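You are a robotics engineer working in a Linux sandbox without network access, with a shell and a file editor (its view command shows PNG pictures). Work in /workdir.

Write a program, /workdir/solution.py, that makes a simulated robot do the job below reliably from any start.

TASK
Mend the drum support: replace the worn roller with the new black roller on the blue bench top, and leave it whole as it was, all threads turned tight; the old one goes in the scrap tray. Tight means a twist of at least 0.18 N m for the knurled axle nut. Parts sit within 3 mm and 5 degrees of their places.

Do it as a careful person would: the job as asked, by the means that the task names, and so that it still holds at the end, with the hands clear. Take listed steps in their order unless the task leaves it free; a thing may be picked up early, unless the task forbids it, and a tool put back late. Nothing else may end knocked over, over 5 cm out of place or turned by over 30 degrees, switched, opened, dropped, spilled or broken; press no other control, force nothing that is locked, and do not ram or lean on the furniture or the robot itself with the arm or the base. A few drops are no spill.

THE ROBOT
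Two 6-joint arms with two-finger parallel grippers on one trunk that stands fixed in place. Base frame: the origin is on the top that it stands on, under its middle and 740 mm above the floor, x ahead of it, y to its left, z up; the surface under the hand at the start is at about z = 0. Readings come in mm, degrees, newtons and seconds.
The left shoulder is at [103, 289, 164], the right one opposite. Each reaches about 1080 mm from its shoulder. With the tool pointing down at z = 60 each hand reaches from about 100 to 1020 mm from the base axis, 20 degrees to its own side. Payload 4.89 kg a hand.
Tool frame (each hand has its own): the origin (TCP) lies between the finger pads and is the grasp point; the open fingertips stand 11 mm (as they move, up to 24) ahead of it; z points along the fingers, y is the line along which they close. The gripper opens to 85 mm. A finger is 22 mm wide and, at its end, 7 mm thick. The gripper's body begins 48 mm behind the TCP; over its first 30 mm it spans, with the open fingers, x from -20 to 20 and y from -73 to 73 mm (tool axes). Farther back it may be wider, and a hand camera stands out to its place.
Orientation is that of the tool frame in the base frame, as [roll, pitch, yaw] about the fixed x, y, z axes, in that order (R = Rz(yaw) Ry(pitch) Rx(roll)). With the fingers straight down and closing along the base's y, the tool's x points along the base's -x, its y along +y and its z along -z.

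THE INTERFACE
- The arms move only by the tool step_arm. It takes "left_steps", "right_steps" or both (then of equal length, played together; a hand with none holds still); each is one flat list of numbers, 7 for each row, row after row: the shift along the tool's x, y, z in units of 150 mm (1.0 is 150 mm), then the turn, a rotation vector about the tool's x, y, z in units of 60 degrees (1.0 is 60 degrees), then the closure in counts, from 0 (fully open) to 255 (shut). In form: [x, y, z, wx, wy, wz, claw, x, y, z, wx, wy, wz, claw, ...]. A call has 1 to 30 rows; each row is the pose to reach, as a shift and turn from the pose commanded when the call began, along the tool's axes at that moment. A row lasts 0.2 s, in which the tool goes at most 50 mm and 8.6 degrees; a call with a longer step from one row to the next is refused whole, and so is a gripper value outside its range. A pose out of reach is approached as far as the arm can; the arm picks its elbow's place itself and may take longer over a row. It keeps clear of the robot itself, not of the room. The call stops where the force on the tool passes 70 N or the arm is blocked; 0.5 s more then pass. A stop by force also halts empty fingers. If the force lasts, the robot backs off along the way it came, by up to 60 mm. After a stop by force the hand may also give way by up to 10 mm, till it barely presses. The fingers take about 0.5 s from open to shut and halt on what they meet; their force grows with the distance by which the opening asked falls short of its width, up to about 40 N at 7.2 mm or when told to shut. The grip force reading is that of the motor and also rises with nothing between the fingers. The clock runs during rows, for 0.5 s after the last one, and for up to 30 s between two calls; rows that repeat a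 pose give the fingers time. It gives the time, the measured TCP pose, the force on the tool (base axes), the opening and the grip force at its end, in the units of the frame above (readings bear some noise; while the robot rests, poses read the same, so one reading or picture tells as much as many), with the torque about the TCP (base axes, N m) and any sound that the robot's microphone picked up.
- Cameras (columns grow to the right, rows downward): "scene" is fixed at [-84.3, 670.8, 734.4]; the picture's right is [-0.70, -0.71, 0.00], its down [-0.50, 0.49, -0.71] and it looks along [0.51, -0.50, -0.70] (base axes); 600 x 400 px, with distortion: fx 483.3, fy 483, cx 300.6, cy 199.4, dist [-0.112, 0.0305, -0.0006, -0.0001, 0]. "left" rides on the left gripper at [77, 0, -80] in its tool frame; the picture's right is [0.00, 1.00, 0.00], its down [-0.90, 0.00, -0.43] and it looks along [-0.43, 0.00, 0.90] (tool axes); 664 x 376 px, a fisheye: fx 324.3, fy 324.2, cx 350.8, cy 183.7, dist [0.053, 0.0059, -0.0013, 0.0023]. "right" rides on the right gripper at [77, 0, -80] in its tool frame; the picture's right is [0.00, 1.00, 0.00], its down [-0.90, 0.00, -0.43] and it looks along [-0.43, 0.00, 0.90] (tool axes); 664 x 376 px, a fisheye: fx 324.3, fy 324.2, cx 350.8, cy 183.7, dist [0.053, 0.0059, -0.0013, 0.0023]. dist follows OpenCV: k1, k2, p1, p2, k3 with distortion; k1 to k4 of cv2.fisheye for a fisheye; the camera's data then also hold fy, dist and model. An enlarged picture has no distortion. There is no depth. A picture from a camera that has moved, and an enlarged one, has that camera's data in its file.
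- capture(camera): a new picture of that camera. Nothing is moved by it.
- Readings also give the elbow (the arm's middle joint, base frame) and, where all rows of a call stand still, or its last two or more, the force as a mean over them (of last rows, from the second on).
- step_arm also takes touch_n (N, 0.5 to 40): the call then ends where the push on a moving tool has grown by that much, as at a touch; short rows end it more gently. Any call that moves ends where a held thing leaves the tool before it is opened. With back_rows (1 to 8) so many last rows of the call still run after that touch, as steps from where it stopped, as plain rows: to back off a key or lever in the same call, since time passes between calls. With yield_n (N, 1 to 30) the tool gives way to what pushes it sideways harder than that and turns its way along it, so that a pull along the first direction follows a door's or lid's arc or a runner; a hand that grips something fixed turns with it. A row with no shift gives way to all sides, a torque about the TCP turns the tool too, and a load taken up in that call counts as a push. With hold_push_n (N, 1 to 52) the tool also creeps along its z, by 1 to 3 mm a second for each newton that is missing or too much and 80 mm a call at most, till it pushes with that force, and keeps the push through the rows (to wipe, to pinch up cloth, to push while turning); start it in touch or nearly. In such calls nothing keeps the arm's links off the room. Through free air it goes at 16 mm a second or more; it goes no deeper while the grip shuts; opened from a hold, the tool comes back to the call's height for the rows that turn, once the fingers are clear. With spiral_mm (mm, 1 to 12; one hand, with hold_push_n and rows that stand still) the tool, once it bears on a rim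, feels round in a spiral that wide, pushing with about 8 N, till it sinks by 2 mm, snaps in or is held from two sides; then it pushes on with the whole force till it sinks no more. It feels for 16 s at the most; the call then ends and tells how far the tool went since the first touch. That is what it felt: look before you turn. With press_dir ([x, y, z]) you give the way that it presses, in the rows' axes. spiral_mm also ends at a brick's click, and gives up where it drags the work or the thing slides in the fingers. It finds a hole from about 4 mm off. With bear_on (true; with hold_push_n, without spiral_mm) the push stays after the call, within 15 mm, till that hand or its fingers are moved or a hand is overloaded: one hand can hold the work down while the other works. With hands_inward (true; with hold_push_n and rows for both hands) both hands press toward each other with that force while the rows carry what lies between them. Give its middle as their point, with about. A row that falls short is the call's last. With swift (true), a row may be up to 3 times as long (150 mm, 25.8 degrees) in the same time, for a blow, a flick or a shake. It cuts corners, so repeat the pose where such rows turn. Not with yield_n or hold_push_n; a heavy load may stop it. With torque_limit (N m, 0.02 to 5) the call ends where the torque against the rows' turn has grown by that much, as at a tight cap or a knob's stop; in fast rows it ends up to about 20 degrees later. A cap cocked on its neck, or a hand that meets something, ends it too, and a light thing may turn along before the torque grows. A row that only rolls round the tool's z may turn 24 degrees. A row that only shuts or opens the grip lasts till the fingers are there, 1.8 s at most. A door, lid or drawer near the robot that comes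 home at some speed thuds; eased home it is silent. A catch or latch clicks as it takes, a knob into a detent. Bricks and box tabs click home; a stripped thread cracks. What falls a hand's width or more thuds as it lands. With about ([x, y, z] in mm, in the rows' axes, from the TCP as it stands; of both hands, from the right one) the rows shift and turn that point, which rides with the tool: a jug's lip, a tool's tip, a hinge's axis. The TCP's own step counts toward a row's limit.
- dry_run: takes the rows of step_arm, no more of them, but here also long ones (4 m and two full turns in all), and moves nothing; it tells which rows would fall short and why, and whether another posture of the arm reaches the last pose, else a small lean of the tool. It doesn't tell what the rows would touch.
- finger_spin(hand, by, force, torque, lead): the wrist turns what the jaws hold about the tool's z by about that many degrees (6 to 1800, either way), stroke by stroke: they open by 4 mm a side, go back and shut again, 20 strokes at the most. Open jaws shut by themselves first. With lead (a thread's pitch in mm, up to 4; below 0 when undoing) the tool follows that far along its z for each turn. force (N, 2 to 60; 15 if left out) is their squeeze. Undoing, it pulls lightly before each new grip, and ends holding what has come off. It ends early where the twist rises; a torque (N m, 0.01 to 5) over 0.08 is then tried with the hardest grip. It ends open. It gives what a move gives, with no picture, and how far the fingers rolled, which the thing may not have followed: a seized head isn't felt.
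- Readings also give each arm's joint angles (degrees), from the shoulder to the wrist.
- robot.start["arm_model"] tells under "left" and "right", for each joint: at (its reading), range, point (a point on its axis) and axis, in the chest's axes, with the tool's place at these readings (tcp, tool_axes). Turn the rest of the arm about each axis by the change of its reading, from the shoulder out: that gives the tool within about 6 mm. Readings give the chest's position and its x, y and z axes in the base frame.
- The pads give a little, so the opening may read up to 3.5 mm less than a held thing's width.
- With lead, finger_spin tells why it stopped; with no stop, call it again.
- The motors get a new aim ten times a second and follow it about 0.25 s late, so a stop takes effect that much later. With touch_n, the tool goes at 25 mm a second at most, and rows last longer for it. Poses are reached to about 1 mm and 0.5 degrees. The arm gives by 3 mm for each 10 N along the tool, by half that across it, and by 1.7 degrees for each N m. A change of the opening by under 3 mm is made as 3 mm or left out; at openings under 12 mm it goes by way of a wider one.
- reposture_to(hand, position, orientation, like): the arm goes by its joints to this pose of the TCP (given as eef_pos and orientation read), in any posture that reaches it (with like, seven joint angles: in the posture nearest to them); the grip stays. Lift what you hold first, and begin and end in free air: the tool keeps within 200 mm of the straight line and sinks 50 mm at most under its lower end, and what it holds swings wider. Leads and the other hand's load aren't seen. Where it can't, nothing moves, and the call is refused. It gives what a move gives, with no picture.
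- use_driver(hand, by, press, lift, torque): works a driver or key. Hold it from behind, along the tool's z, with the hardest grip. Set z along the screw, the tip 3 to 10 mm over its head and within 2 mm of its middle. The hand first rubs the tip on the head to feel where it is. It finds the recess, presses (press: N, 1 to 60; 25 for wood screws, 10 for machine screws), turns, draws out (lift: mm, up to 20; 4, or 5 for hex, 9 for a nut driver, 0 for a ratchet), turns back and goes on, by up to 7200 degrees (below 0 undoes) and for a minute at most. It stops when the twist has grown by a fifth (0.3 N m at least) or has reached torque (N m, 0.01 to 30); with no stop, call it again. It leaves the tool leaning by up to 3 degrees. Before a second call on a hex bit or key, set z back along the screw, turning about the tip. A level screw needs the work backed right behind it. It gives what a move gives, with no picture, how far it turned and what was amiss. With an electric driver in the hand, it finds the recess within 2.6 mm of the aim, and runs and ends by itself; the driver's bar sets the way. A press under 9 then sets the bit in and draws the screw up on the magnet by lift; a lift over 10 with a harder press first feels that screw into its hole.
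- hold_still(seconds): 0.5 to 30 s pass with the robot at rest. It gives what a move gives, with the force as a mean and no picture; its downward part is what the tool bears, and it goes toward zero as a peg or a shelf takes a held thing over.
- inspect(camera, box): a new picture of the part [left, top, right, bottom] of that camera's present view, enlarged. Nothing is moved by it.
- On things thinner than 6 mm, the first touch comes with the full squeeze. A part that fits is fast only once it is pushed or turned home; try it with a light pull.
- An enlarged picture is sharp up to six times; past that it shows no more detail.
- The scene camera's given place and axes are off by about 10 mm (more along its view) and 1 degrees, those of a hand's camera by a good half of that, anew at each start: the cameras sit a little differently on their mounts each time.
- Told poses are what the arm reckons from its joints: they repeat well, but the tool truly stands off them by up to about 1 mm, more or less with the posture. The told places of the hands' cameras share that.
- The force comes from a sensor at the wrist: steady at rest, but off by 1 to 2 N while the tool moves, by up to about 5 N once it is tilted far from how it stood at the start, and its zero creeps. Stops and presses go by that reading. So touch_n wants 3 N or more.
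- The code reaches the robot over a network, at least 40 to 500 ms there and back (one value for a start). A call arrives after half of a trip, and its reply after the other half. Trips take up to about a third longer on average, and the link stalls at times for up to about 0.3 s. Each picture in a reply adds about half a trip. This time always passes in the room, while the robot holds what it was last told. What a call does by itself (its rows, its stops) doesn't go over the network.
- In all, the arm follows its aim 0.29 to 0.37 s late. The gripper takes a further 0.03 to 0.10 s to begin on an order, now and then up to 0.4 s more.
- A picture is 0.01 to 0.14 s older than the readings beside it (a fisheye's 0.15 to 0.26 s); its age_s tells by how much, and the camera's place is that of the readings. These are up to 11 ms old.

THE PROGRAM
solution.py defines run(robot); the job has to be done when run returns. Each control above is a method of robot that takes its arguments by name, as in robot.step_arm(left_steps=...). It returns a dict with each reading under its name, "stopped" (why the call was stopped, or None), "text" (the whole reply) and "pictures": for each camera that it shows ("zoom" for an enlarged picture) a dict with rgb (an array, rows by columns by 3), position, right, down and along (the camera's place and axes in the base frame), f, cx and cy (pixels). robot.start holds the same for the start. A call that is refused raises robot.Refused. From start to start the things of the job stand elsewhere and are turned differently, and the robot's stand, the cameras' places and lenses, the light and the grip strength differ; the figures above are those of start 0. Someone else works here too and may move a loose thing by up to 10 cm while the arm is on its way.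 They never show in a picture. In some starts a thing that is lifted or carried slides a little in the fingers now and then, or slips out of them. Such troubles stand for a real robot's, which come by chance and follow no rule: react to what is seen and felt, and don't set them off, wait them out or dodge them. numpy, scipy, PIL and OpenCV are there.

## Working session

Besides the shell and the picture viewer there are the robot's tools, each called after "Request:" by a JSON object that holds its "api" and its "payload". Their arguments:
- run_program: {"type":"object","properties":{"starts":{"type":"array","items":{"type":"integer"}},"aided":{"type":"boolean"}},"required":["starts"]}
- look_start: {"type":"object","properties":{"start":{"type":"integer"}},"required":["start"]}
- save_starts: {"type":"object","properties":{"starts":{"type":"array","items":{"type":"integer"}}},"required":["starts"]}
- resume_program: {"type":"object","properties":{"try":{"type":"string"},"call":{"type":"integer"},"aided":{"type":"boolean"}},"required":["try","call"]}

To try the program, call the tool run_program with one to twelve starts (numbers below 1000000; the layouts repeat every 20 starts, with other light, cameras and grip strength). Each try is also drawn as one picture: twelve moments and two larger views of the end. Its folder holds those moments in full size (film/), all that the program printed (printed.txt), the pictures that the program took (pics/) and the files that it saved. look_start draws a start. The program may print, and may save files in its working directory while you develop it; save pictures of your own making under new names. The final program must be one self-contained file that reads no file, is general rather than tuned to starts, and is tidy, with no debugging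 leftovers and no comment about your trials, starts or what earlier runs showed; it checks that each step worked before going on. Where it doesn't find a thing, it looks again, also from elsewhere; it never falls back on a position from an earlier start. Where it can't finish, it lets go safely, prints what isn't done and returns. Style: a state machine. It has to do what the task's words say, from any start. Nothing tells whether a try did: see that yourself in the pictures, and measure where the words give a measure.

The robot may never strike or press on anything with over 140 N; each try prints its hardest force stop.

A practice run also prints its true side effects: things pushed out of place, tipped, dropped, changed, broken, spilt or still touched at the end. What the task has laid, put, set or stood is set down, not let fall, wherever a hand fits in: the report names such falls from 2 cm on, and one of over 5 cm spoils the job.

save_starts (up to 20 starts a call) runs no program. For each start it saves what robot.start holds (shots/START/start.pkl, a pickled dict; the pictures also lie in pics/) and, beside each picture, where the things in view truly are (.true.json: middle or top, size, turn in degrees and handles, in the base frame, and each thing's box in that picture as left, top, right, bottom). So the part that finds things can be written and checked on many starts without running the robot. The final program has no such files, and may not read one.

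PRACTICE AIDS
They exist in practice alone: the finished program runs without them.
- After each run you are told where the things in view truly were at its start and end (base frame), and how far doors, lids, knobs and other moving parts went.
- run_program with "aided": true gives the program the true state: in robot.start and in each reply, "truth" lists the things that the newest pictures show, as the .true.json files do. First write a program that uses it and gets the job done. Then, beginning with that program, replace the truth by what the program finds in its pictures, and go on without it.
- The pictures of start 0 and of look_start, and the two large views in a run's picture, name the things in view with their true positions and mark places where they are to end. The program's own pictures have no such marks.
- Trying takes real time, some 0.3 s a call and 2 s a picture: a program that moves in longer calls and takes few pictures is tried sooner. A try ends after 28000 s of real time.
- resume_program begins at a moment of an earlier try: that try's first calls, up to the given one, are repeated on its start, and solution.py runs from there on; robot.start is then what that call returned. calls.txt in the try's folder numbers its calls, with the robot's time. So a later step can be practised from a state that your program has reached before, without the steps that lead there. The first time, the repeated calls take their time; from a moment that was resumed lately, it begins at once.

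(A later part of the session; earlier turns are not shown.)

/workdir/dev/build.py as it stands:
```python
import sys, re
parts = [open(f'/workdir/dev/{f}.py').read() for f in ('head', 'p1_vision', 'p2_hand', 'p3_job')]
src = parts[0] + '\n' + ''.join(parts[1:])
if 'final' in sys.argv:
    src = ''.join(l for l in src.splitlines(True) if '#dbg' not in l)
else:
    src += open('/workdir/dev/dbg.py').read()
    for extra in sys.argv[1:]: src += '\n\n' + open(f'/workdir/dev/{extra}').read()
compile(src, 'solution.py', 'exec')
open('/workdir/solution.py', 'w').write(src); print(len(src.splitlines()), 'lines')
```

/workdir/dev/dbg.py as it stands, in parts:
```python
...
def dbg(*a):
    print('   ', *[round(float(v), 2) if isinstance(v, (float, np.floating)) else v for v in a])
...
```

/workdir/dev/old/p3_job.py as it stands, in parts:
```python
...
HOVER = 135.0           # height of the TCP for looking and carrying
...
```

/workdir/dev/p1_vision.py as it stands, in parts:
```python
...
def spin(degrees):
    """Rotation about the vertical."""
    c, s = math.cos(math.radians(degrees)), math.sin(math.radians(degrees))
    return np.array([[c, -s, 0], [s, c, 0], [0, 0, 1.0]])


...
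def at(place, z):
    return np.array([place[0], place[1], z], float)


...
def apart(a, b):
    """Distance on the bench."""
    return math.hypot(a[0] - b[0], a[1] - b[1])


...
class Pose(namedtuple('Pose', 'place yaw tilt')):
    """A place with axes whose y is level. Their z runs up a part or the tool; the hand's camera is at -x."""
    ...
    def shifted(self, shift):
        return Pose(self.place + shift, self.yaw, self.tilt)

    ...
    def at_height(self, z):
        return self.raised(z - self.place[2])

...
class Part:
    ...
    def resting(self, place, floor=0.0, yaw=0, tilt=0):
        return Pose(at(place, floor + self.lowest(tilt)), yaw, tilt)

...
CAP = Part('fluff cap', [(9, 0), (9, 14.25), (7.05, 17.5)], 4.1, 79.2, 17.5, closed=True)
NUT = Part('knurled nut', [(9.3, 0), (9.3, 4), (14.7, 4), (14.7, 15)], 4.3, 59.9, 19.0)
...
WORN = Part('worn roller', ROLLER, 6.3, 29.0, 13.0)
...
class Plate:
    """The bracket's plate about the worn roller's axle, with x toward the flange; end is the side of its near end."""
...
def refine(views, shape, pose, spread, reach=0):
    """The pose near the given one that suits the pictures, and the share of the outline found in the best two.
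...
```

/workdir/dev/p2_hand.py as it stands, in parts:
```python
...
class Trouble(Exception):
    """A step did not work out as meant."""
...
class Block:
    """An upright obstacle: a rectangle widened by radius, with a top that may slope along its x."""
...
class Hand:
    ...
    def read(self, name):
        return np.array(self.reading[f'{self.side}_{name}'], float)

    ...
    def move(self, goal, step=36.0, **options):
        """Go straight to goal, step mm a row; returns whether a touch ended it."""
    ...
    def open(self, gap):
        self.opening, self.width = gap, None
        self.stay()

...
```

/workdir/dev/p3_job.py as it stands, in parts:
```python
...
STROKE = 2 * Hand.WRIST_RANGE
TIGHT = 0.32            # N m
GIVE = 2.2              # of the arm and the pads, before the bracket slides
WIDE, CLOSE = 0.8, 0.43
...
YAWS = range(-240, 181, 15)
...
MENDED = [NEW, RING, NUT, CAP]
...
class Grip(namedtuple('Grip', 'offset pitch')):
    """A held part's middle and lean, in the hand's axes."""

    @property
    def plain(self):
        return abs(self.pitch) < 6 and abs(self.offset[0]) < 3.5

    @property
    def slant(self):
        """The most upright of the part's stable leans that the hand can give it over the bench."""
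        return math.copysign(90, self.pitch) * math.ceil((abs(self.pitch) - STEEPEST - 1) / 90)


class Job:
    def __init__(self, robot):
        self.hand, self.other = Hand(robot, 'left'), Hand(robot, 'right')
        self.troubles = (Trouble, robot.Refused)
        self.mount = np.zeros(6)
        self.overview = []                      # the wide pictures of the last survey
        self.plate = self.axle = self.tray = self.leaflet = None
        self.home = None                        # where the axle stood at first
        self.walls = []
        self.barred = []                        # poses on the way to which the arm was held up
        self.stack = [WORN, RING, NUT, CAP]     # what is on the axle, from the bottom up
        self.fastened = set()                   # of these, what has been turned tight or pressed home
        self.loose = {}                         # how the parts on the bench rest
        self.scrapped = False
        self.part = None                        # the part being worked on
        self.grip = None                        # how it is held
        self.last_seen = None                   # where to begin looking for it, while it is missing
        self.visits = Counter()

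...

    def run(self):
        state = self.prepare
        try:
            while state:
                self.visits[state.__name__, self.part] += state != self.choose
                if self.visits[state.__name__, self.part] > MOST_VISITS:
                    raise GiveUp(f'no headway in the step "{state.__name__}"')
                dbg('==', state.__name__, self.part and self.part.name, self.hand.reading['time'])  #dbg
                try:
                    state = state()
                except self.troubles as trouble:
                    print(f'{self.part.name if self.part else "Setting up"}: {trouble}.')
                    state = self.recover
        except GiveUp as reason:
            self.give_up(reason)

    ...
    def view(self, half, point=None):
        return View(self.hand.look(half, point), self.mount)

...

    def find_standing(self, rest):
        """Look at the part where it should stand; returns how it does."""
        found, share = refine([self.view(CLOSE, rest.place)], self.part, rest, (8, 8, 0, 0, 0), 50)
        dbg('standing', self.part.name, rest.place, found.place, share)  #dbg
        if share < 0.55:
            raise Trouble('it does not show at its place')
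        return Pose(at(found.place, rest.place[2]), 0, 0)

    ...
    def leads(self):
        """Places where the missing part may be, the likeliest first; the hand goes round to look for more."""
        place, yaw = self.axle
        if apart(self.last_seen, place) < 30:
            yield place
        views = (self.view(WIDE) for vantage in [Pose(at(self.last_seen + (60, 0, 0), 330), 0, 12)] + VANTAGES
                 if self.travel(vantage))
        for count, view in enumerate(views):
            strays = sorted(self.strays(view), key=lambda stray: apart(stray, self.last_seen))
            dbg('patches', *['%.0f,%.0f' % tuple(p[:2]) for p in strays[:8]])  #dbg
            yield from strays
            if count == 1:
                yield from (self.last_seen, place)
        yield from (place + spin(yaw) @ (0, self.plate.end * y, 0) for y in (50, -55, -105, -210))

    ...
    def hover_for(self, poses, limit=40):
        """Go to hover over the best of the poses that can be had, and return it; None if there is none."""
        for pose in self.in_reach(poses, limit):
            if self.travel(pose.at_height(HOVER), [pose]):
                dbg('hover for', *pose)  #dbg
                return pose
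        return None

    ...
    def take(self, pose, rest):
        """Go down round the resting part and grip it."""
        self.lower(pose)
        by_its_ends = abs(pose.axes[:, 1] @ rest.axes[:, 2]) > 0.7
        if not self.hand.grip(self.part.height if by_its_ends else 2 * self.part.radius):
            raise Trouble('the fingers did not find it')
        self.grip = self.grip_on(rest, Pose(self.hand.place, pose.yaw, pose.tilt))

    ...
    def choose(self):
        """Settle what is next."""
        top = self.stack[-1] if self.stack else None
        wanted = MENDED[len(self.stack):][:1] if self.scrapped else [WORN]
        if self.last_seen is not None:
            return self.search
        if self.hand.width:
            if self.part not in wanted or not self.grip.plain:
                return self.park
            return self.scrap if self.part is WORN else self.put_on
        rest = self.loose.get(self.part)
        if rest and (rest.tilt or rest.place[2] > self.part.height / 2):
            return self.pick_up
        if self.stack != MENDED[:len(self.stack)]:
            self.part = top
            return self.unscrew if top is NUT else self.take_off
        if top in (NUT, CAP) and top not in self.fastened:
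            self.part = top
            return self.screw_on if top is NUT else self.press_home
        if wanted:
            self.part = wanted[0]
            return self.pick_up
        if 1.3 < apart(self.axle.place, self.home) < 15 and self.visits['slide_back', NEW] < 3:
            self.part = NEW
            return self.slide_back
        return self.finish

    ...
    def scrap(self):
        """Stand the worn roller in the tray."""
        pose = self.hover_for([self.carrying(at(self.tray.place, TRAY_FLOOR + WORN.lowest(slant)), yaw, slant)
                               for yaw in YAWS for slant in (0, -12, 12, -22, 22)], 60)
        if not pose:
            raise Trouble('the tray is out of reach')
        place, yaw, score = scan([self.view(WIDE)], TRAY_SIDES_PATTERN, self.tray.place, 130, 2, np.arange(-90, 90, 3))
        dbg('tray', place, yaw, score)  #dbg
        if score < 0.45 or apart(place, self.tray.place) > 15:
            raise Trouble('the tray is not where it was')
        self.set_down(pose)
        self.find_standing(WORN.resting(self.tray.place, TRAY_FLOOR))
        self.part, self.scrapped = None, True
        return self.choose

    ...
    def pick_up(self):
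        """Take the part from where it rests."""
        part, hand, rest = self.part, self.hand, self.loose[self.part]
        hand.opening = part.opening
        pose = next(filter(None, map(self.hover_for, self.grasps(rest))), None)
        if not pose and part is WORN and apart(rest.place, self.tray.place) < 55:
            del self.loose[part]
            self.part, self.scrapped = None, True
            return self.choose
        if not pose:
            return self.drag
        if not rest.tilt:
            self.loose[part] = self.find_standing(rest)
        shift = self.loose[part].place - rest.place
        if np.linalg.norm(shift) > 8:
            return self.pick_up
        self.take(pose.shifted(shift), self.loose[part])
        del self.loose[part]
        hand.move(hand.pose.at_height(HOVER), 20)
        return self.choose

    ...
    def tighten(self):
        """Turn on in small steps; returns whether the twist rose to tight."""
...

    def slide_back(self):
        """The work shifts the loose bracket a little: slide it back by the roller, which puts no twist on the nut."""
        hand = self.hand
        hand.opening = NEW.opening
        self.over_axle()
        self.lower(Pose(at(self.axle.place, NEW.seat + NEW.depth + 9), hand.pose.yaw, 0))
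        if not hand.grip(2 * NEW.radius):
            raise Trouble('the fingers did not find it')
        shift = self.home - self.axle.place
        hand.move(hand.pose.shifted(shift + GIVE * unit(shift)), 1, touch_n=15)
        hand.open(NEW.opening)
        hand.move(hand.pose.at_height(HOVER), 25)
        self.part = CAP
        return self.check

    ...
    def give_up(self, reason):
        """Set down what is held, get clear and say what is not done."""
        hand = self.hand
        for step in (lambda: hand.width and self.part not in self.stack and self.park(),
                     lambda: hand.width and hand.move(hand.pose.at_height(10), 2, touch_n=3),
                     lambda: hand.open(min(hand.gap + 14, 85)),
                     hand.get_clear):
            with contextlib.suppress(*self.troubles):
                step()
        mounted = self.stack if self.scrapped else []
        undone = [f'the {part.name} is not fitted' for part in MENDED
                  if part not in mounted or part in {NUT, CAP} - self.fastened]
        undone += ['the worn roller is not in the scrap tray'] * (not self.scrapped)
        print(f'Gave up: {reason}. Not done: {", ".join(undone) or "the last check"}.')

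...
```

Request:
{"api": "run_program", "payload": {"starts": [2,5,7], "aided": true}}

```text
start 2: the program ran to its end; ended at 60 s after 79 calls; force stops 0; side effects: none; picture: runs/029_start2/film.png
truly, at the start (base frame, mm): black roller middle [370.0, 249.0, 13.0], turned 89.0 degrees; keeper ring middle [352.0, 50.0, 48.0], turned -90.0 degrees; black roller middle [352.0, -110.0, 29.0], turned -90.0 degrees; keeper ring middle [352.0, -110.0, 48.0], turned -90.0 degrees; knurled axle nut middle [352.0, 50.0, 60.0], turned -90.0 degrees; fluff cap middle [352.0, 50.0, 79.0], turned -90.0 degrees; knurled axle nut middle [352.0, -110.0, 60.0], turned -90.0 degrees; fluff cap middle [352.0, -110.0, 79.0], turned -90.0 degrees; worn roller middle [352.0, 50.0, 29.0], turned -90.0 degrees; drum scrap top [226.0, -297.0, 4.0], turned -94.0 degrees; leaflet middle [596.0, -108.0, 133.0], turned -89.0 degrees; drum support bracket middle [354.0, -30.0, 40.0], turned -90.0 degrees
truly, at the end (base frame, mm): black roller middle [370.0, 249.0, 13.0], turned 89.0 degrees; keeper ring middle [352.0, 50.0, 48.0], turned -90.0 degrees; black roller middle [352.0, -110.0, 29.0], turned -90.0 degrees; keeper ring middle [352.0, -110.0, 48.0], turned -90.0 degrees; knurled axle nut middle [352.0, 50.0, 60.0], turned -109.0 degrees; fluff cap middle [352.0, 50.0, 79.0], turned -90.0 degrees; knurled axle nut middle [352.0, -110.0, 60.0], turned -112.0 degrees; fluff cap middle [352.0, -110.0, 79.0], turned -90.0 degrees; worn roller middle [352.0, 50.0, 29.0], turned -90.0 degrees; drum scrap top [226.0, -297.0, 4.0], turned -94.0 degrees; drum support bracket middle [354.0, -30.0, 40.0], turned -90.0 degrees; leaflet middle [596.0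, -108.0, 133.0], turned -89.0 degrees; scrap tray middle [226.0, -297.0, 14.0], turned -94.0 degrees
[352.0, -110.0, 60.0] open 0.0 gripped True 0.01 [-90.0]
2:0.11[-91.0] 4:0.13[-94.0] 6:0.14[-95.0] 8:0.18[-97.0] 10:0.21[-99.0] 12:0.21[-101.0] 14:0.14[-103.0] 16:0.27[-105.0] 18:0.31[-107.0] 20:0.35[-109.0] 22:0.33[-109.0] 24:0.30[-109.0] 26:0.27[-109.0] 28:0.22[-110.0] 30:0.17[-110.0] 32:0.16[-110.0] 34:0.20[-110.0] 36:0.36[-110.0] 38:0.39[-112.0]
after [-112.0]
[352.0, 50.0, 60.0] open -0.01 gripped True 0.01 [-90.0]
2:0.15[-92.0] 4:0.14[-94.0] 6:0.16[-96.0] 8:0.19[-98.0] 10:0.20[-100.0] 12:0.26[-102.0] 14:0.23[-104.0] 16:0.14[-106.0] 18:0.35[-107.0] 20:0.37[-109.0]
after [-109.0]

start 5: the program ran to its end; ended at 72 s after 91 calls; force stops 0; side effects: none; picture: runs/029_start5/film.png
truly, at the start (base frame, mm): black roller middle [295.0, 327.0, 13.0], turned -31.0 degrees; keeper ring middle [352.0, 100.0, 48.0], turned -90.0 degrees; black roller middle [352.0, -60.0, 29.0], turned -90.0 degrees; keeper ring middle [352.0, -60.0, 48.0], turned -90.0 degrees; knurled axle nut middle [352.0, 100.0, 60.0], turned -90.0 degrees; fluff cap middle [352.0, 100.0, 79.0], turned -90.0 degrees; knurled axle nut middle [352.0, -60.0, 60.0], turned -90.0 degrees; fluff cap middle [352.0, -60.0, 79.0], turned -90.0 degrees; worn roller middle [352.0, 100.0, 29.0], turned -90.0 degrees; drum scrap top [340.0, -250.0, 4.0], turned -60.0 degrees; leaflet middle [595.0, 7.0, 133.0], turned -90.0 degrees; scrap tray middle [340.0, -250.0, 14.0], turned -60.0 degrees; drum support bracket middle [354.0, 20.0, 40.0], turned -90.0 degrees
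truly, at the end (base frame, mm): black roller middle [295.0, 327.0, 13.0], turned -31.0 degrees; keeper ring middle [352.0, 100.0, 48.0], turned -90.0 degrees; black roller middle [352.0, -60.0, 29.0], turned -90.0 degrees; keeper ring middle [352.0, -60.0, 48.0], turned -90.0 degrees; knurled axle nut middle [352.0, 100.0, 60.0], turned -110.0 degrees; fluff cap middle [352.0, 100.0, 79.0], turned -90.0 degrees; knurled axle nut middle [352.0, -60.0, 60.0], turned -108.0 degrees; fluff cap middle [352.0, -60.0, 79.0], turned -90.0 degrees; worn roller middle [352.0, 100.0, 29.0], turned -90.0 degrees; drum scrap top [340.0, -250.0, 4.0], turned -60.0 degrees; drum support bracket middle [354.0, 20.0, 40.0], turned -90.0 degrees; leaflet middle [595.0, 7.0, 133.0], turned -90.0 degrees; scrap tray middle [340.0, -250.0, 14.0], turned -60.0 degrees
[352.0, -60.0, 60.0] open 0.04 gripped True 0.01 [-90.0]
2:0.14[-92.0] 4:0.16[-93.0] 6:0.13[-95.0] 8:0.19[-97.0] 10:0.19[-99.0] 12:0.24[-101.0] 14:0.25[-103.0] 16:0.29[-104.0] 18:0.31[-106.0] 20:0.28[-106.0] 22:0.21[-106.0] 24:0.20[-106.0] 26:0.20[-107.0] 28:0.11[-107.0] 30:0.20[-107.0] 32:0.34[-107.0] 34:0.37[-108.0]
after [-108.0]
[352.0, 100.0, 60.0] open 0.03 gripped True 0.02 [-90.0]
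2:0.13[-92.0] 4:0.14[-94.0] 6:0.18[-96.0] 8:0.20[-98.0] 10:0.19[-100.0] 12:0.24[-101.0] 14:0.27[-104.0] 16:0.24[-105.0] 18:0.34[-107.0] 20:0.31[-107.0] 22:0.26[-107.0] 24:0.25[-108.0] 26:0.22[-108.0] 28:0.16[-108.0] 30:0.17[-108.0] 32:0.27[-108.0] 34:0.34[-109.0] 36:0.41[-110.0]
after [-110.0]

start 7: the program ran to its end; ended at 107 s after 97 calls; force stops 0; side effects: none; picture: runs/029_start7/film.png
truly, at the start (base frame, mm): black roller middle [283.0, 141.0, 13.0], turned 24.0 degrees; keeper ring middle [252.0, 0.0, 48.0], turned -90.0 degrees; black roller middle [252.0, -160.0, 29.0], turned -90.0 degrees; keeper ring middle [252.0, -160.0, 48.0], turned -90.0 degrees; knurled axle nut middle [252.0, 0.0, 60.0], turned -90.0 degrees; fluff cap middle [252.0, 0.0, 79.0], turned -90.0 degrees; knurled axle nut middle [252.0, -160.0, 60.0], turned -90.0 degrees; fluff cap middle [252.0, -160.0, 79.0], turned -90.0 degrees; worn roller middle [252.0, 0.0, 29.0], turned -90.0 degrees; drum scrap top [235.0, -360.0, 4.0], turned -78.0 degrees; leaflet middle [498.0, 16.0, 133.0], turned -78.0 degrees
truly, at the end (base frame, mm): black roller middle [283.0, 141.0, 13.0], turned 24.0 degrees; keeper ring middle [252.0, 0.0, 48.0], turned -91.0 degrees; black roller middle [252.0, -160.0, 29.0], turned -90.0 degrees; keeper ring middle [252.0, -160.0, 48.0], turned -91.0 degrees; knurled axle nut middle [252.0, 0.0, 60.0], turned -113.0 degrees; fluff cap middle [252.0, 0.0, 79.0], turned -90.0 degrees; knurled axle nut middle [252.0, -160.0, 60.0], turned -111.0 degrees; fluff cap middle [252.0, -160.0, 79.0], turned -90.0 degrees; worn roller middle [252.0, 0.0, 29.0], turned -90.0 degrees; drum scrap top [235.0, -360.0, 4.0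], turned -78.0 degrees; drum support bracket middle [254.0, -80.0, 40.0], turned -90.0 degrees; leaflet middle [498.0, 16.0, 133.0], turned -78.0 degrees; scrap tray middle [235.0, -360.0, 14.0], turned -78.0 degrees
[252.0, -160.0, 60.0] open 0.0 gripped True -0.01 [-90.0]
2:0.10[-92.0] 4:0.12[-94.0] 6:0.12[-96.0] 8:0.18[-98.0] 10:0.20[-100.0] 12:0.18[-102.0] 14:0.27[-103.0] 16:0.27[-105.0] 18:0.25[-107.0] 20:0.29[-107.0] 22:0.27[-108.0] 24:0.23[-108.0] 26:0.22[-108.0] 28:0.17[-108.0] 30:0.14[-108.0] 32:0.28[-109.0] 34:0.31[-109.0] 36:0.39[-111.0]
after [-111.0]
[252.0, 0.0, 60.0] open 0.0 gripped True 0.0 [-90.0]
2:0.11[-91.0] 4:0.14[-94.0] 6:0.13[-96.0] 8:0.15[-98.0] 10:0.15[-100.0] 12:0.17[-101.0] 14:0.16[-103.0] 16:0.20[-105.0] 18:0.27[-106.0] 20:0.25[-106.0] 22:0.21[-107.0] 24:0.21[-107.0] 26:0.18[-107.0] 28:0.08[-107.0] 30:0.23[-107.0] 32:0.32[-108.0] 34:0.24[-109.0] 36:0.33[-110.0] 38:0.36[-112.0] 40:0.42[-113.0]
after [-113.0]
```

```bash
cd /workdir/dev; python - <<'E'
def edit(f, pairs):
    s = open(f).read()
    for a, b in pairs:
        assert s.count(a) == 1, (a, s.count(a))
        s = s.replace(a, b)
    open(f, 'w').write(s)
edit('p3_job.py', [
("""TIGHT = 0.32            # N m
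""", """TIGHT = 0.28            # N m, with a margin for the sensor's error
"""),
("""        self.scrapped = False
        self.part = None """, """        self.scrapped = False
        self.other_tight = False                # the nut on the sound roller's axle
        self.part = None """),
("""    def run(self):
        state = self.prepare
""", """    @property
    def other_axle(self):
        return self.axle.place + spin(self.axle.yaw) @ (0, -self.plate.end * Plate.SPAN, 0)

    def run(self):
        state = self.prepare
"""),
("""    def find_standing(self, rest):
        \"\"\"Look at the part where it should stand; returns how it does.\"\"\"
        found, share = refine([self.view(CLOSE, rest.place)], self.part, rest, (8, 8, 0, 0, 0), 50)
        dbg('standing', self.part.name,""", """    def find_standing(self, part, rest):
        \"\"\"Look at a part where it should stand; returns how it does.\"\"\"
        found, share = refine([self.view(CLOSE, rest.place)], part, rest, (8, 8, 0, 0, 0), 50)
        dbg('standing', part.name,"""),
("self.find_standing(WORN.resting(", "self.find_standing(WORN, WORN.resting("),
("self.find_standing(rest)", "self.find_standing(part, rest)"),
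("""            place, yaw = self.axle
            span = spin(yaw) @ (0, -self.plate.end * Plate.SPAN, 0)
            blocks += [Block(place + span / 2, Plate.TOP, half=(Plate.HALF, 140), yaw=yaw),
                       Block(place + span / 2 + spin(yaw) @ (36, 0, 0), 20, half=(3, 140), yaw=yaw)]
            for axle, stack in ((place, self.stack), (place + span, MENDED)):
""", """            middle, yaw = (self.axle.place + self.other_axle) / 2, self.axle.yaw
            blocks += [Block(middle, Plate.TOP, half=(Plate.HALF, 140), yaw=yaw),
                       Block(middle + spin(yaw) @ (36, 0, 0), 20, half=(3, 140), yaw=yaw)]
            for axle, stack in ((self.axle.place, self.stack), (self.other_axle, MENDED)):
"""),
("""        if 1.3 < apart(""", """        if not self.other_tight:
            self.part = NUT
            return self.tighten_other
        if 1.3 < apart("""),
("""    def slide_back(self):
""", """    def tighten_other(self):
        \"\"\"Turn the sound roller's nut tight as well; its cap stays on and shows where it is.\"\"\"
        hand, axle = self.hand, self.other_axle
        hand.opening = NUT.opening
        pose = self.hover_for([Pose(at(axle, NUT.seat + NUT.depth), yaw, 0) for yaw in YAWS])
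        if not pose:
            raise Trouble('the other axle is out of reach')
        shift = self.find_standing(CAP, Pose(at(axle, CAP.seat), 0, 0)).place - at(axle, CAP.seat)
        self.take(pose.shifted(shift), Pose(at(axle + shift, NUT.seat), 0, 0))
        self.other_tight = self.tighten()
        hand.open(NUT.opening)
        hand.move(hand.pose.at_height(HOVER), 25)
        self.part = CAP
        return self.check

    def slide_back(self):
"""),
("""        undone += ['the worn roller is not in the scrap tray'] * (not self.scrapped)
""", """        undone += ['the other nut is not turned tight'] * (not self.other_tight)
        undone += ['the worn roller is not in the scrap tray'] * (not self.scrapped)
"""),
])
E
python build.py
```

```text
1458 lines
```

Request:
{"api": "run_program", "payload": {"starts": [107,109,112,103,114,118], "aided": true}}

```text
start 107: the program ran to its end; ended at 599 s after 318 calls; force stops 0; side effects: none; picture: runs/030_start107/film.png
truly, at the start (base frame, mm): black roller middle [283.0, 141.0, 13.0], turned 24.0 degrees; keeper ring middle [252.0, 0.0, 48.0], turned -90.0 degrees; black roller middle [252.0, -160.0, 29.0], turned -90.0 degrees; keeper ring middle [252.0, -160.0, 48.0], turned -90.0 degrees; knurled axle nut middle [252.0, 0.0, 60.0], turned -90.0 degrees; fluff cap middle [252.0, 0.0, 79.0], turned -90.0 degrees; knurled axle nut middle [252.0, -160.0, 60.0], turned -90.0 degrees; fluff cap middle [252.0, -160.0, 79.0], turned -90.0 degrees; worn roller middle [252.0, 0.0, 29.0], turned -90.0 degrees; drum scrap top [235.0, -360.0, 4.0], turned -78.0 degrees; leaflet middle [498.0, 16.0, 133.0], turned -78.0 degrees; drum support bracket middle [254.0, -80.0,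 40.0], turned -90.0 degrees; scrap tray middle [235.0, -360.0, 14.0], turned -78.0 degrees
truly, at the end (base frame, mm): black roller middle [252.0, 0.0, 29.0], turned 23.0 degrees; keeper ring middle [252.0, 0.0, 48.0], turned -91.0 degrees; black roller middle [252.0, -160.0, 29.0], turned -90.0 degrees; keeper ring middle [252.0, -160.0, 48.0], turned -90.0 degrees; knurled axle nut middle [252.0, 0.0, 60.0], turned -74.0 degrees; fluff cap middle [252.0, 0.0, 79.0], turned -90.0 degrees; knurled axle nut middle [252.0, -160.0, 60.0], turned -106.0 degrees; fluff cap middle [252.0, -160.0, 79.0], turned -90.0 degrees; worn roller middle [233.0, -356.0, 17.0], turned -89.0 degrees; drum scrap top [235.0, -360.0, 4.0], turned -78.0 degrees; drum support bracket middle [254.0, -80.0, 40.0], turned -90.0 degrees; leaflet middle [498.0, 16.0, 133.0], turned -78.0 degrees; scrap tray middle [235.0, -360.0, 14.0], turned -78.0 degrees
keeper ring: the fingers did not find it.
The drum support is mended.

start 109: the program ran to its end; ended at 437 s after 263 calls; force stops 0; side effects: none; picture: runs/030_start109/film.png
truly, at the start (base frame, mm): black roller middle [260.0, 253.0, 13.0], turned 59.0 degrees; keeper ring middle [252.0, 100.0, 48.0], turned -90.0 degrees; black roller middle [252.0, -60.0, 29.0], turned -90.0 degrees; keeper ring middle [252.0, -60.0, 48.0], turned -90.0 degrees; knurled axle nut middle [252.0, 100.0, 60.0], turned -90.0 degrees; fluff cap middle [252.0, 100.0, 79.0], turned -90.0 degrees; knurled axle nut middle [252.0, -60.0, 60.0], turned -90.0 degrees; fluff cap middle [252.0, -60.0, 79.0], turned -90.0 degrees; worn roller middle [252.0, 100.0, 29.0], turned -90.0 degrees; drum scrap top [321.0, -290.0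, 4.0], turned -125.0 degrees; leaflet middle [439.0, 89.0, 133.0], turned -92.0 degrees; scrap tray middle [321.0, -290.0, 14.0], turned -125.0 degrees; drum support bracket middle [254.0, 20.0, 40.0], turned -90.0 degrees
truly, at the end (base frame, mm): black roller middle [252.0, 100.0, 29.0], turned 58.0 degrees; keeper ring middle [252.0, 100.0, 48.0], turned -90.0 degrees; black roller middle [252.0, -59.0, 29.0], turned -90.0 degrees; keeper ring middle [252.0, -60.0, 48.0], turned -90.0 degrees; knurled axle nut middle [252.0, 100.0, 60.0], turned -91.0 degrees; fluff cap middle [252.0, 100.0, 79.0], turned -90.0 degrees; knurled axle nut middle [252.0, -60.0, 60.0], turned -109.0 degrees; fluff cap middle [252.0, -60.0, 79.0], turned -90.0 degrees; worn roller middle [317.0, -288.0, 17.0], turned -104.0 degrees; drum scrap top [321.0, -291.0, 4.0], turned -125.0 degrees; leaflet middle [439.0, 89.0, 133.0], turned -92.0 degrees; drum support bracket middle [254.0, 20.0, 40.0], turned -90.0 degrees
The drum support is mended.

start 112: the program ran to its end; ended at 503 s after 287 calls; force stops 0; side effects: none; picture: runs/030_start112/film.png
truly, at the start (base frame, mm): black roller middle [266.0, 319.0, 13.0], turned -52.0 degrees; keeper ring middle [202.0, 150.0, 48.0], turned -90.0 degrees; black roller middle [202.0, -10.0, 29.0], turned -90.0 degrees; keeper ring middle [202.0, -10.0, 48.0], turned -90.0 degrees; knurled axle nut middle [202.0, 150.0, 60.0], turned -90.0 degrees; fluff cap middle [202.0, 150.0, 79.0], turned -90.0 degrees; knurled axle nut middle [202.0, -10.0, 60.0], turned -90.0 degrees; fluff cap middle [202.0, -10.0, 79.0], turned -90.0 degrees; worn roller middle [202.0, 150.0, 29.0], turned -90.0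 degrees; drum scrap top [103.0, -205.0, 4.0], turned -80.0 degrees; leaflet middle [437.0, 16.0, 133.0], turned -104.0 degrees; drum support bracket middle [204.0, 70.0, 40.0], turned -90.0 degrees; scrap tray middle [103.0, -205.0, 14.0], turned -80.0 degrees
truly, at the end (base frame, mm): black roller middle [201.0, 150.0, 29.0], turned -53.0 degrees; keeper ring middle [202.0, 151.0, 48.0], turned -90.0 degrees; black roller middle [202.0, -10.0, 29.0], turned -90.0 degrees; keeper ring middle [202.0, -10.0, 48.0], turned -90.0 degrees; knurled axle nut middle [202.0, 150.0, 60.0], turned -93.0 degrees; fluff cap middle [202.0, 150.0, 79.0], turned -79.0 degrees; knurled axle nut middle [202.0, -10.0, 60.0], turned -106.0 degrees; fluff cap middle [202.0, -10.0, 79.0], turned -90.0 degrees; worn roller middle [99.0, -204.0, 17.0], turned -83.0 degrees; drum scrap top [103.0, -206.0, 4.0], turned -80.0 degrees; drum support bracket middle [204.0, 70.0, 40.0], turned -90.0 degrees; leaflet middle [437.0, 16.0, 133.0], turned -104.0 degrees; scrap tray middle [103.0, -206.0, 14.0], turned -80.0 degrees
The drum support is mended.

start 103: the program ran to its end; ended at 570 s after 318 calls; force stops 0; side effects: none; picture: runs/030_start103/film.png
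truly, at the start (base frame, mm): black roller middle [172.0, 27.0, 13.0], turned 10.0 degrees; keeper ring middle [302.0, 50.0, 48.0], turned -90.0 degrees; black roller middle [302.0, -110.0, 29.0], turned -90.0 degrees; keeper ring middle [302.0, -110.0, 48.0], turned -90.0 degrees; knurled axle nut middle [302.0, 50.0, 60.0], turned -90.0 degrees; fluff cap middle [302.0, 50.0, 79.0], turned -90.0 degrees; knurled axle nut middle [302.0, -110.0, 60.0], turned -90.0 degrees; fluff cap middle [302.0, -110.0, 79.0], turned -90.0 degrees; worn roller middle [302.0, 50.0, 29.0], turned -90.0 degrees; drum scrap top [433.0, -287.0, 4.0], turned -64.0 degrees; leaflet middle [473.0, 71.0, 133.0], turned -92.0 degrees; drum support bracket middle [304.0, -30.0, 40.0], turned -90.0 degrees; scrap tray middle [433.0, -287.0, 14.0], turned -64.0 degrees
truly, at the end (base frame, mm): black roller middle [302.0, 51.0, 29.0], turned 10.0 degrees; keeper ring middle [302.0, 51.0, 48.0], turned -73.0 degrees; black roller middle [302.0, -109.0, 29.0], turned -90.0 degrees; keeper ring middle [302.0, -109.0, 48.0], turned -90.0 degrees; knurled axle nut middle [302.0, 51.0, 60.0], turned -83.0 degrees; fluff cap middle [302.0, 51.0, 79.0], turned -90.0 degrees; knurled axle nut middle [302.0, -109.0, 60.0], turned -105.0 degrees; fluff cap middle [302.0, -109.0, 79.0], turned -90.0 degrees; worn roller middle [434.0, -284.0, 17.0], turned -90.0 degrees; drum scrap top [433.0, -287.0, 4.0], turned -64.0 degrees; leaflet middle [473.0, 71.0, 133.0], turned -92.0 degrees; drum support bracket middle [304.0, -29.0, 40.0], turned -90.0 degrees; scrap tray middle [433.0, -287.0, 14.0], turned -64.0 degrees
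keeper ring: the fingers did not find it.
The drum support is mended.

start 114: the program ran to its end; ended at 469 s after 265 calls; force stops 0; side effects: none; picture: runs/030_start114/film.png
truly, at the start (base frame, mm): black roller middle [393.0, 227.0, 13.0], turned -32.0 degrees; keeper ring middle [252.0, 100.0, 48.0], turned -90.0 degrees; black roller middle [252.0, -60.0, 29.0], turned -90.0 degrees; keeper ring middle [252.0, -60.0, 48.0], turned -90.0 degrees; knurled axle nut middle [252.0, 100.0, 60.0], turned -90.0 degrees; fluff cap middle [252.0, 100.0, 79.0], turned -90.0 degrees; knurled axle nut middle [252.0, -60.0, 60.0], turned -90.0 degrees; fluff cap middle [252.0, -60.0, 79.0], turned -90.0 degrees; worn roller middle [252.0, 100.0, 29.0], turned -90.0 degrees; drum scrap top [183.0, -255.0, 4.0], turned -71.0 degrees; leaflet middle [490.0, -90.0, 133.0], turned -79.0 degrees
truly, at the end (base frame, mm): black roller middle [252.0, 101.0, 29.0], turned -33.0 degrees; keeper ring middle [251.0, 101.0, 48.0], turned -89.0 degrees; black roller middle [252.0, -59.0, 29.0], turned -90.0 degrees; keeper ring middle [252.0, -59.0, 48.0], turned -90.0 degrees; knurled axle nut middle [252.0, 101.0, 60.0], turned -90.0 degrees; fluff cap middle [252.0, 101.0, 79.0], turned -90.0 degrees; knurled axle nut middle [252.0, -59.0, 60.0], turned -106.0 degrees; fluff cap middle [252.0, -59.0, 79.0], turned -90.0 degrees; worn roller middle [182.0, -252.0, 17.0], turned -104.0 degrees; drum scrap top [183.0, -255.0, 4.0], turned -71.0 degrees; drum support bracket middle [254.0, 21.0, 40.0], turned -90.0 degrees; leaflet middle [490.0, -90.0, 133.0], turned -79.0 degrees; scrap tray middle [183.0, -255.0, 14.0], turned -71.0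 degrees
The drum support is mended.

start 118: the program ran to its end; ended at 476 s after 286 calls; force stops 0; side effects: none; picture: runs/030_start118/film.png
truly, at the start (base frame, mm): black roller middle [246.0, 104.0, 13.0], turned 105.0 degrees; keeper ring middle [352.0, 100.0, 48.0], turned -90.0 degrees; black roller middle [352.0, -60.0, 29.0], turned -90.0 degrees; keeper ring middle [352.0, -60.0, 48.0], turned -90.0 degrees; knurled axle nut middle [352.0, 100.0, 60.0], turned -90.0 degrees; fluff cap middle [352.0, 100.0, 79.0], turned -90.0 degrees; knurled axle nut middle [352.0, -60.0, 60.0], turned -90.0 degrees; fluff cap middle [352.0, -60.0, 79.0], turned -90.0 degrees; worn roller middle [352.0, 100.0, 29.0], turned -90.0 degrees; drum scrap top [248.0, -243.0, 4.0], turned -95.0 degrees; leaflet middle [541.0, 57.0, 133.0], turned -87.0 degrees; scrap tray middle [248.0, -243.0, 14.0], turned -95.0 degrees; drum support bracket middle [354.0, 20.0, 40.0], turned -90.0 degrees
truly, at the end (base frame, mm): black roller middle [352.0, 101.0, 29.0], turned 104.0 degrees; keeper ring middle [351.0, 101.0, 48.0], turned -90.0 degrees; black roller middle [352.0, -59.0, 29.0], turned -90.0 degrees; keeper ring middle [352.0, -59.0, 48.0], turned -90.0 degrees; knurled axle nut middle [351.0, 101.0, 60.0], turned -95.0 degrees; fluff cap middle [351.0, 101.0, 79.0], turned -90.0 degrees; knurled axle nut middle [352.0, -59.0, 60.0], turned -106.0 degrees; fluff cap middle [352.0, -59.0, 79.0], turned -90.0 degrees; worn roller middle [248.0, -242.0, 17.0], turned -90.0 degrees; drum scrap top [248.0, -243.0, 4.0], turned -95.0 degrees; leaflet middle [541.0, 57.0, 133.0], turned -87.0 degrees; drum support bracket middle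 [353.0, 21.0, 40.0], turned -90.0 degrees; scrap tray middle [248.0, -243.0, 14.0], turned -95.0 degrees
The drum support is mended.
```

```bash
cd /workdir; for r in runs/030_start*; do echo -n "$r own: "; sed -n '/== screw_on/,/== let_go/p' $r/log.txt | grep "^        \. " | tail -4 | sed -E 's/.*T\[([^]]*)\].*/\1/' | awk '{printf "%s ", $3}'; echo -n " other: "; sed -n '/== tighten_other/,/== check/p' $r/log.txt | grep "^        \. " | grep "g2[89]" | sed -E 's/.*T\[([^]]*)\].*/\1/' | awk '{printf "%s ", $3}'; sed -n '/== tighten_other/,/== check/p' $r/log.txt | grep -E "standing|hover for" | tr -s ' \n' ' ' | cut -c1-170; echo; done | grep -v '^$'; cd dev; python build.py final; awk 'length>120{print FILENAME": "FNR": "length}' /workdir/solution.py; cp /workdir/solution.py old/final_c.py
```

```text
runs/030_start103 own: 0.03 -0.12 0.15 0.29  other:  hover for [ 300.27 -109.4 78.9 ] 0 0 standing fluff cap [ 300.27 -109.4 79.2 ] [ 301.19 -109.61 79.2 ] 0.73 
runs/030_start107 own: 0.12 0.2 0.24 0.34  other:  hover for [ 250.1 -159.4 78.9] 0 0 standing fluff cap [ 250.1 -159.4 79.2] [ 251.16 -159.18 79.2 ] 0.74 
runs/030_start109 own: -0.13 0.19 0.19 0.29  other:  hover for [250.24 -59.58 78.9 ] 0 0 standing fluff cap [250.24 -59.58 79.2 ] [251.97 -59.24 79.2 ] 0.74 
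runs/030_start112 own: 0.16 0.21 0.23 0.32  other:  hover for [201.23 -9.79 78.9 ] 0 0 standing fluff cap [201.23 -9.79 79.2 ] [202.3 -10.44 79.2 ] 0.75 
runs/030_start114 own: -0.1 0.19 0.26 0.3  other: 0.01 0.13 0.19 0.23 0.32  hover for [249.74 -59.3 78.9 ] 0 0 standing fluff cap [249.74 -59.3 79.2 ] [251.48 -59.62 79.2 ] 0.74 
runs/030_start118 own: 0.15 0.22 0.18 0.31  other:  hover for [351.44 -58.86 78.9 ] 0 0 standing fluff cap [351.44 -58.86 79.2 ] [352.1 -58.84 79.2 ] 0.72 
1387 lines
```

```bash
cd /workdir; for r in runs/030_start*; do sed -n '/== tighten_other/,/== check/p' $r/log.txt | grep "^        \. .* n1 " | sed -E 's/.*T\[([^]]*)\] (g[0-9.]*).*/\1 \2/' | awk '{printf "%s/%s ", $3, $4}'; echo; done
```

```text
0.03/g30.0 0.14/g30.0 0.19/g30.0 0.23/g30.0 0.31/g30.0 0.01/g43.6 
0.04/g30.0 0.18/g30.0 0.21/g30.0 0.27/g30.0 0.35/g30.0 0.05/g44.1 
-0.01/g30.0 0.15/g30.0 0.18/g30.0 0.22/g30.0 0.28/g30.0 0.4/g30.0 0.01/g43.6 
0.01/g30.1 0.14/g30.1 0.19/g30.1 0.24/g30.1 0.32/g30.1 0.01/g43.5 
0.01/g29.9 0.13/g29.9 0.19/g29.9 0.23/g29.9 0.32/g29.9 0.02/g43.7 
0.01/g30.0 0.14/g30.0 0.16/g30.0 0.2/g30.0 0.31/g30.0 0./g43.7 
```

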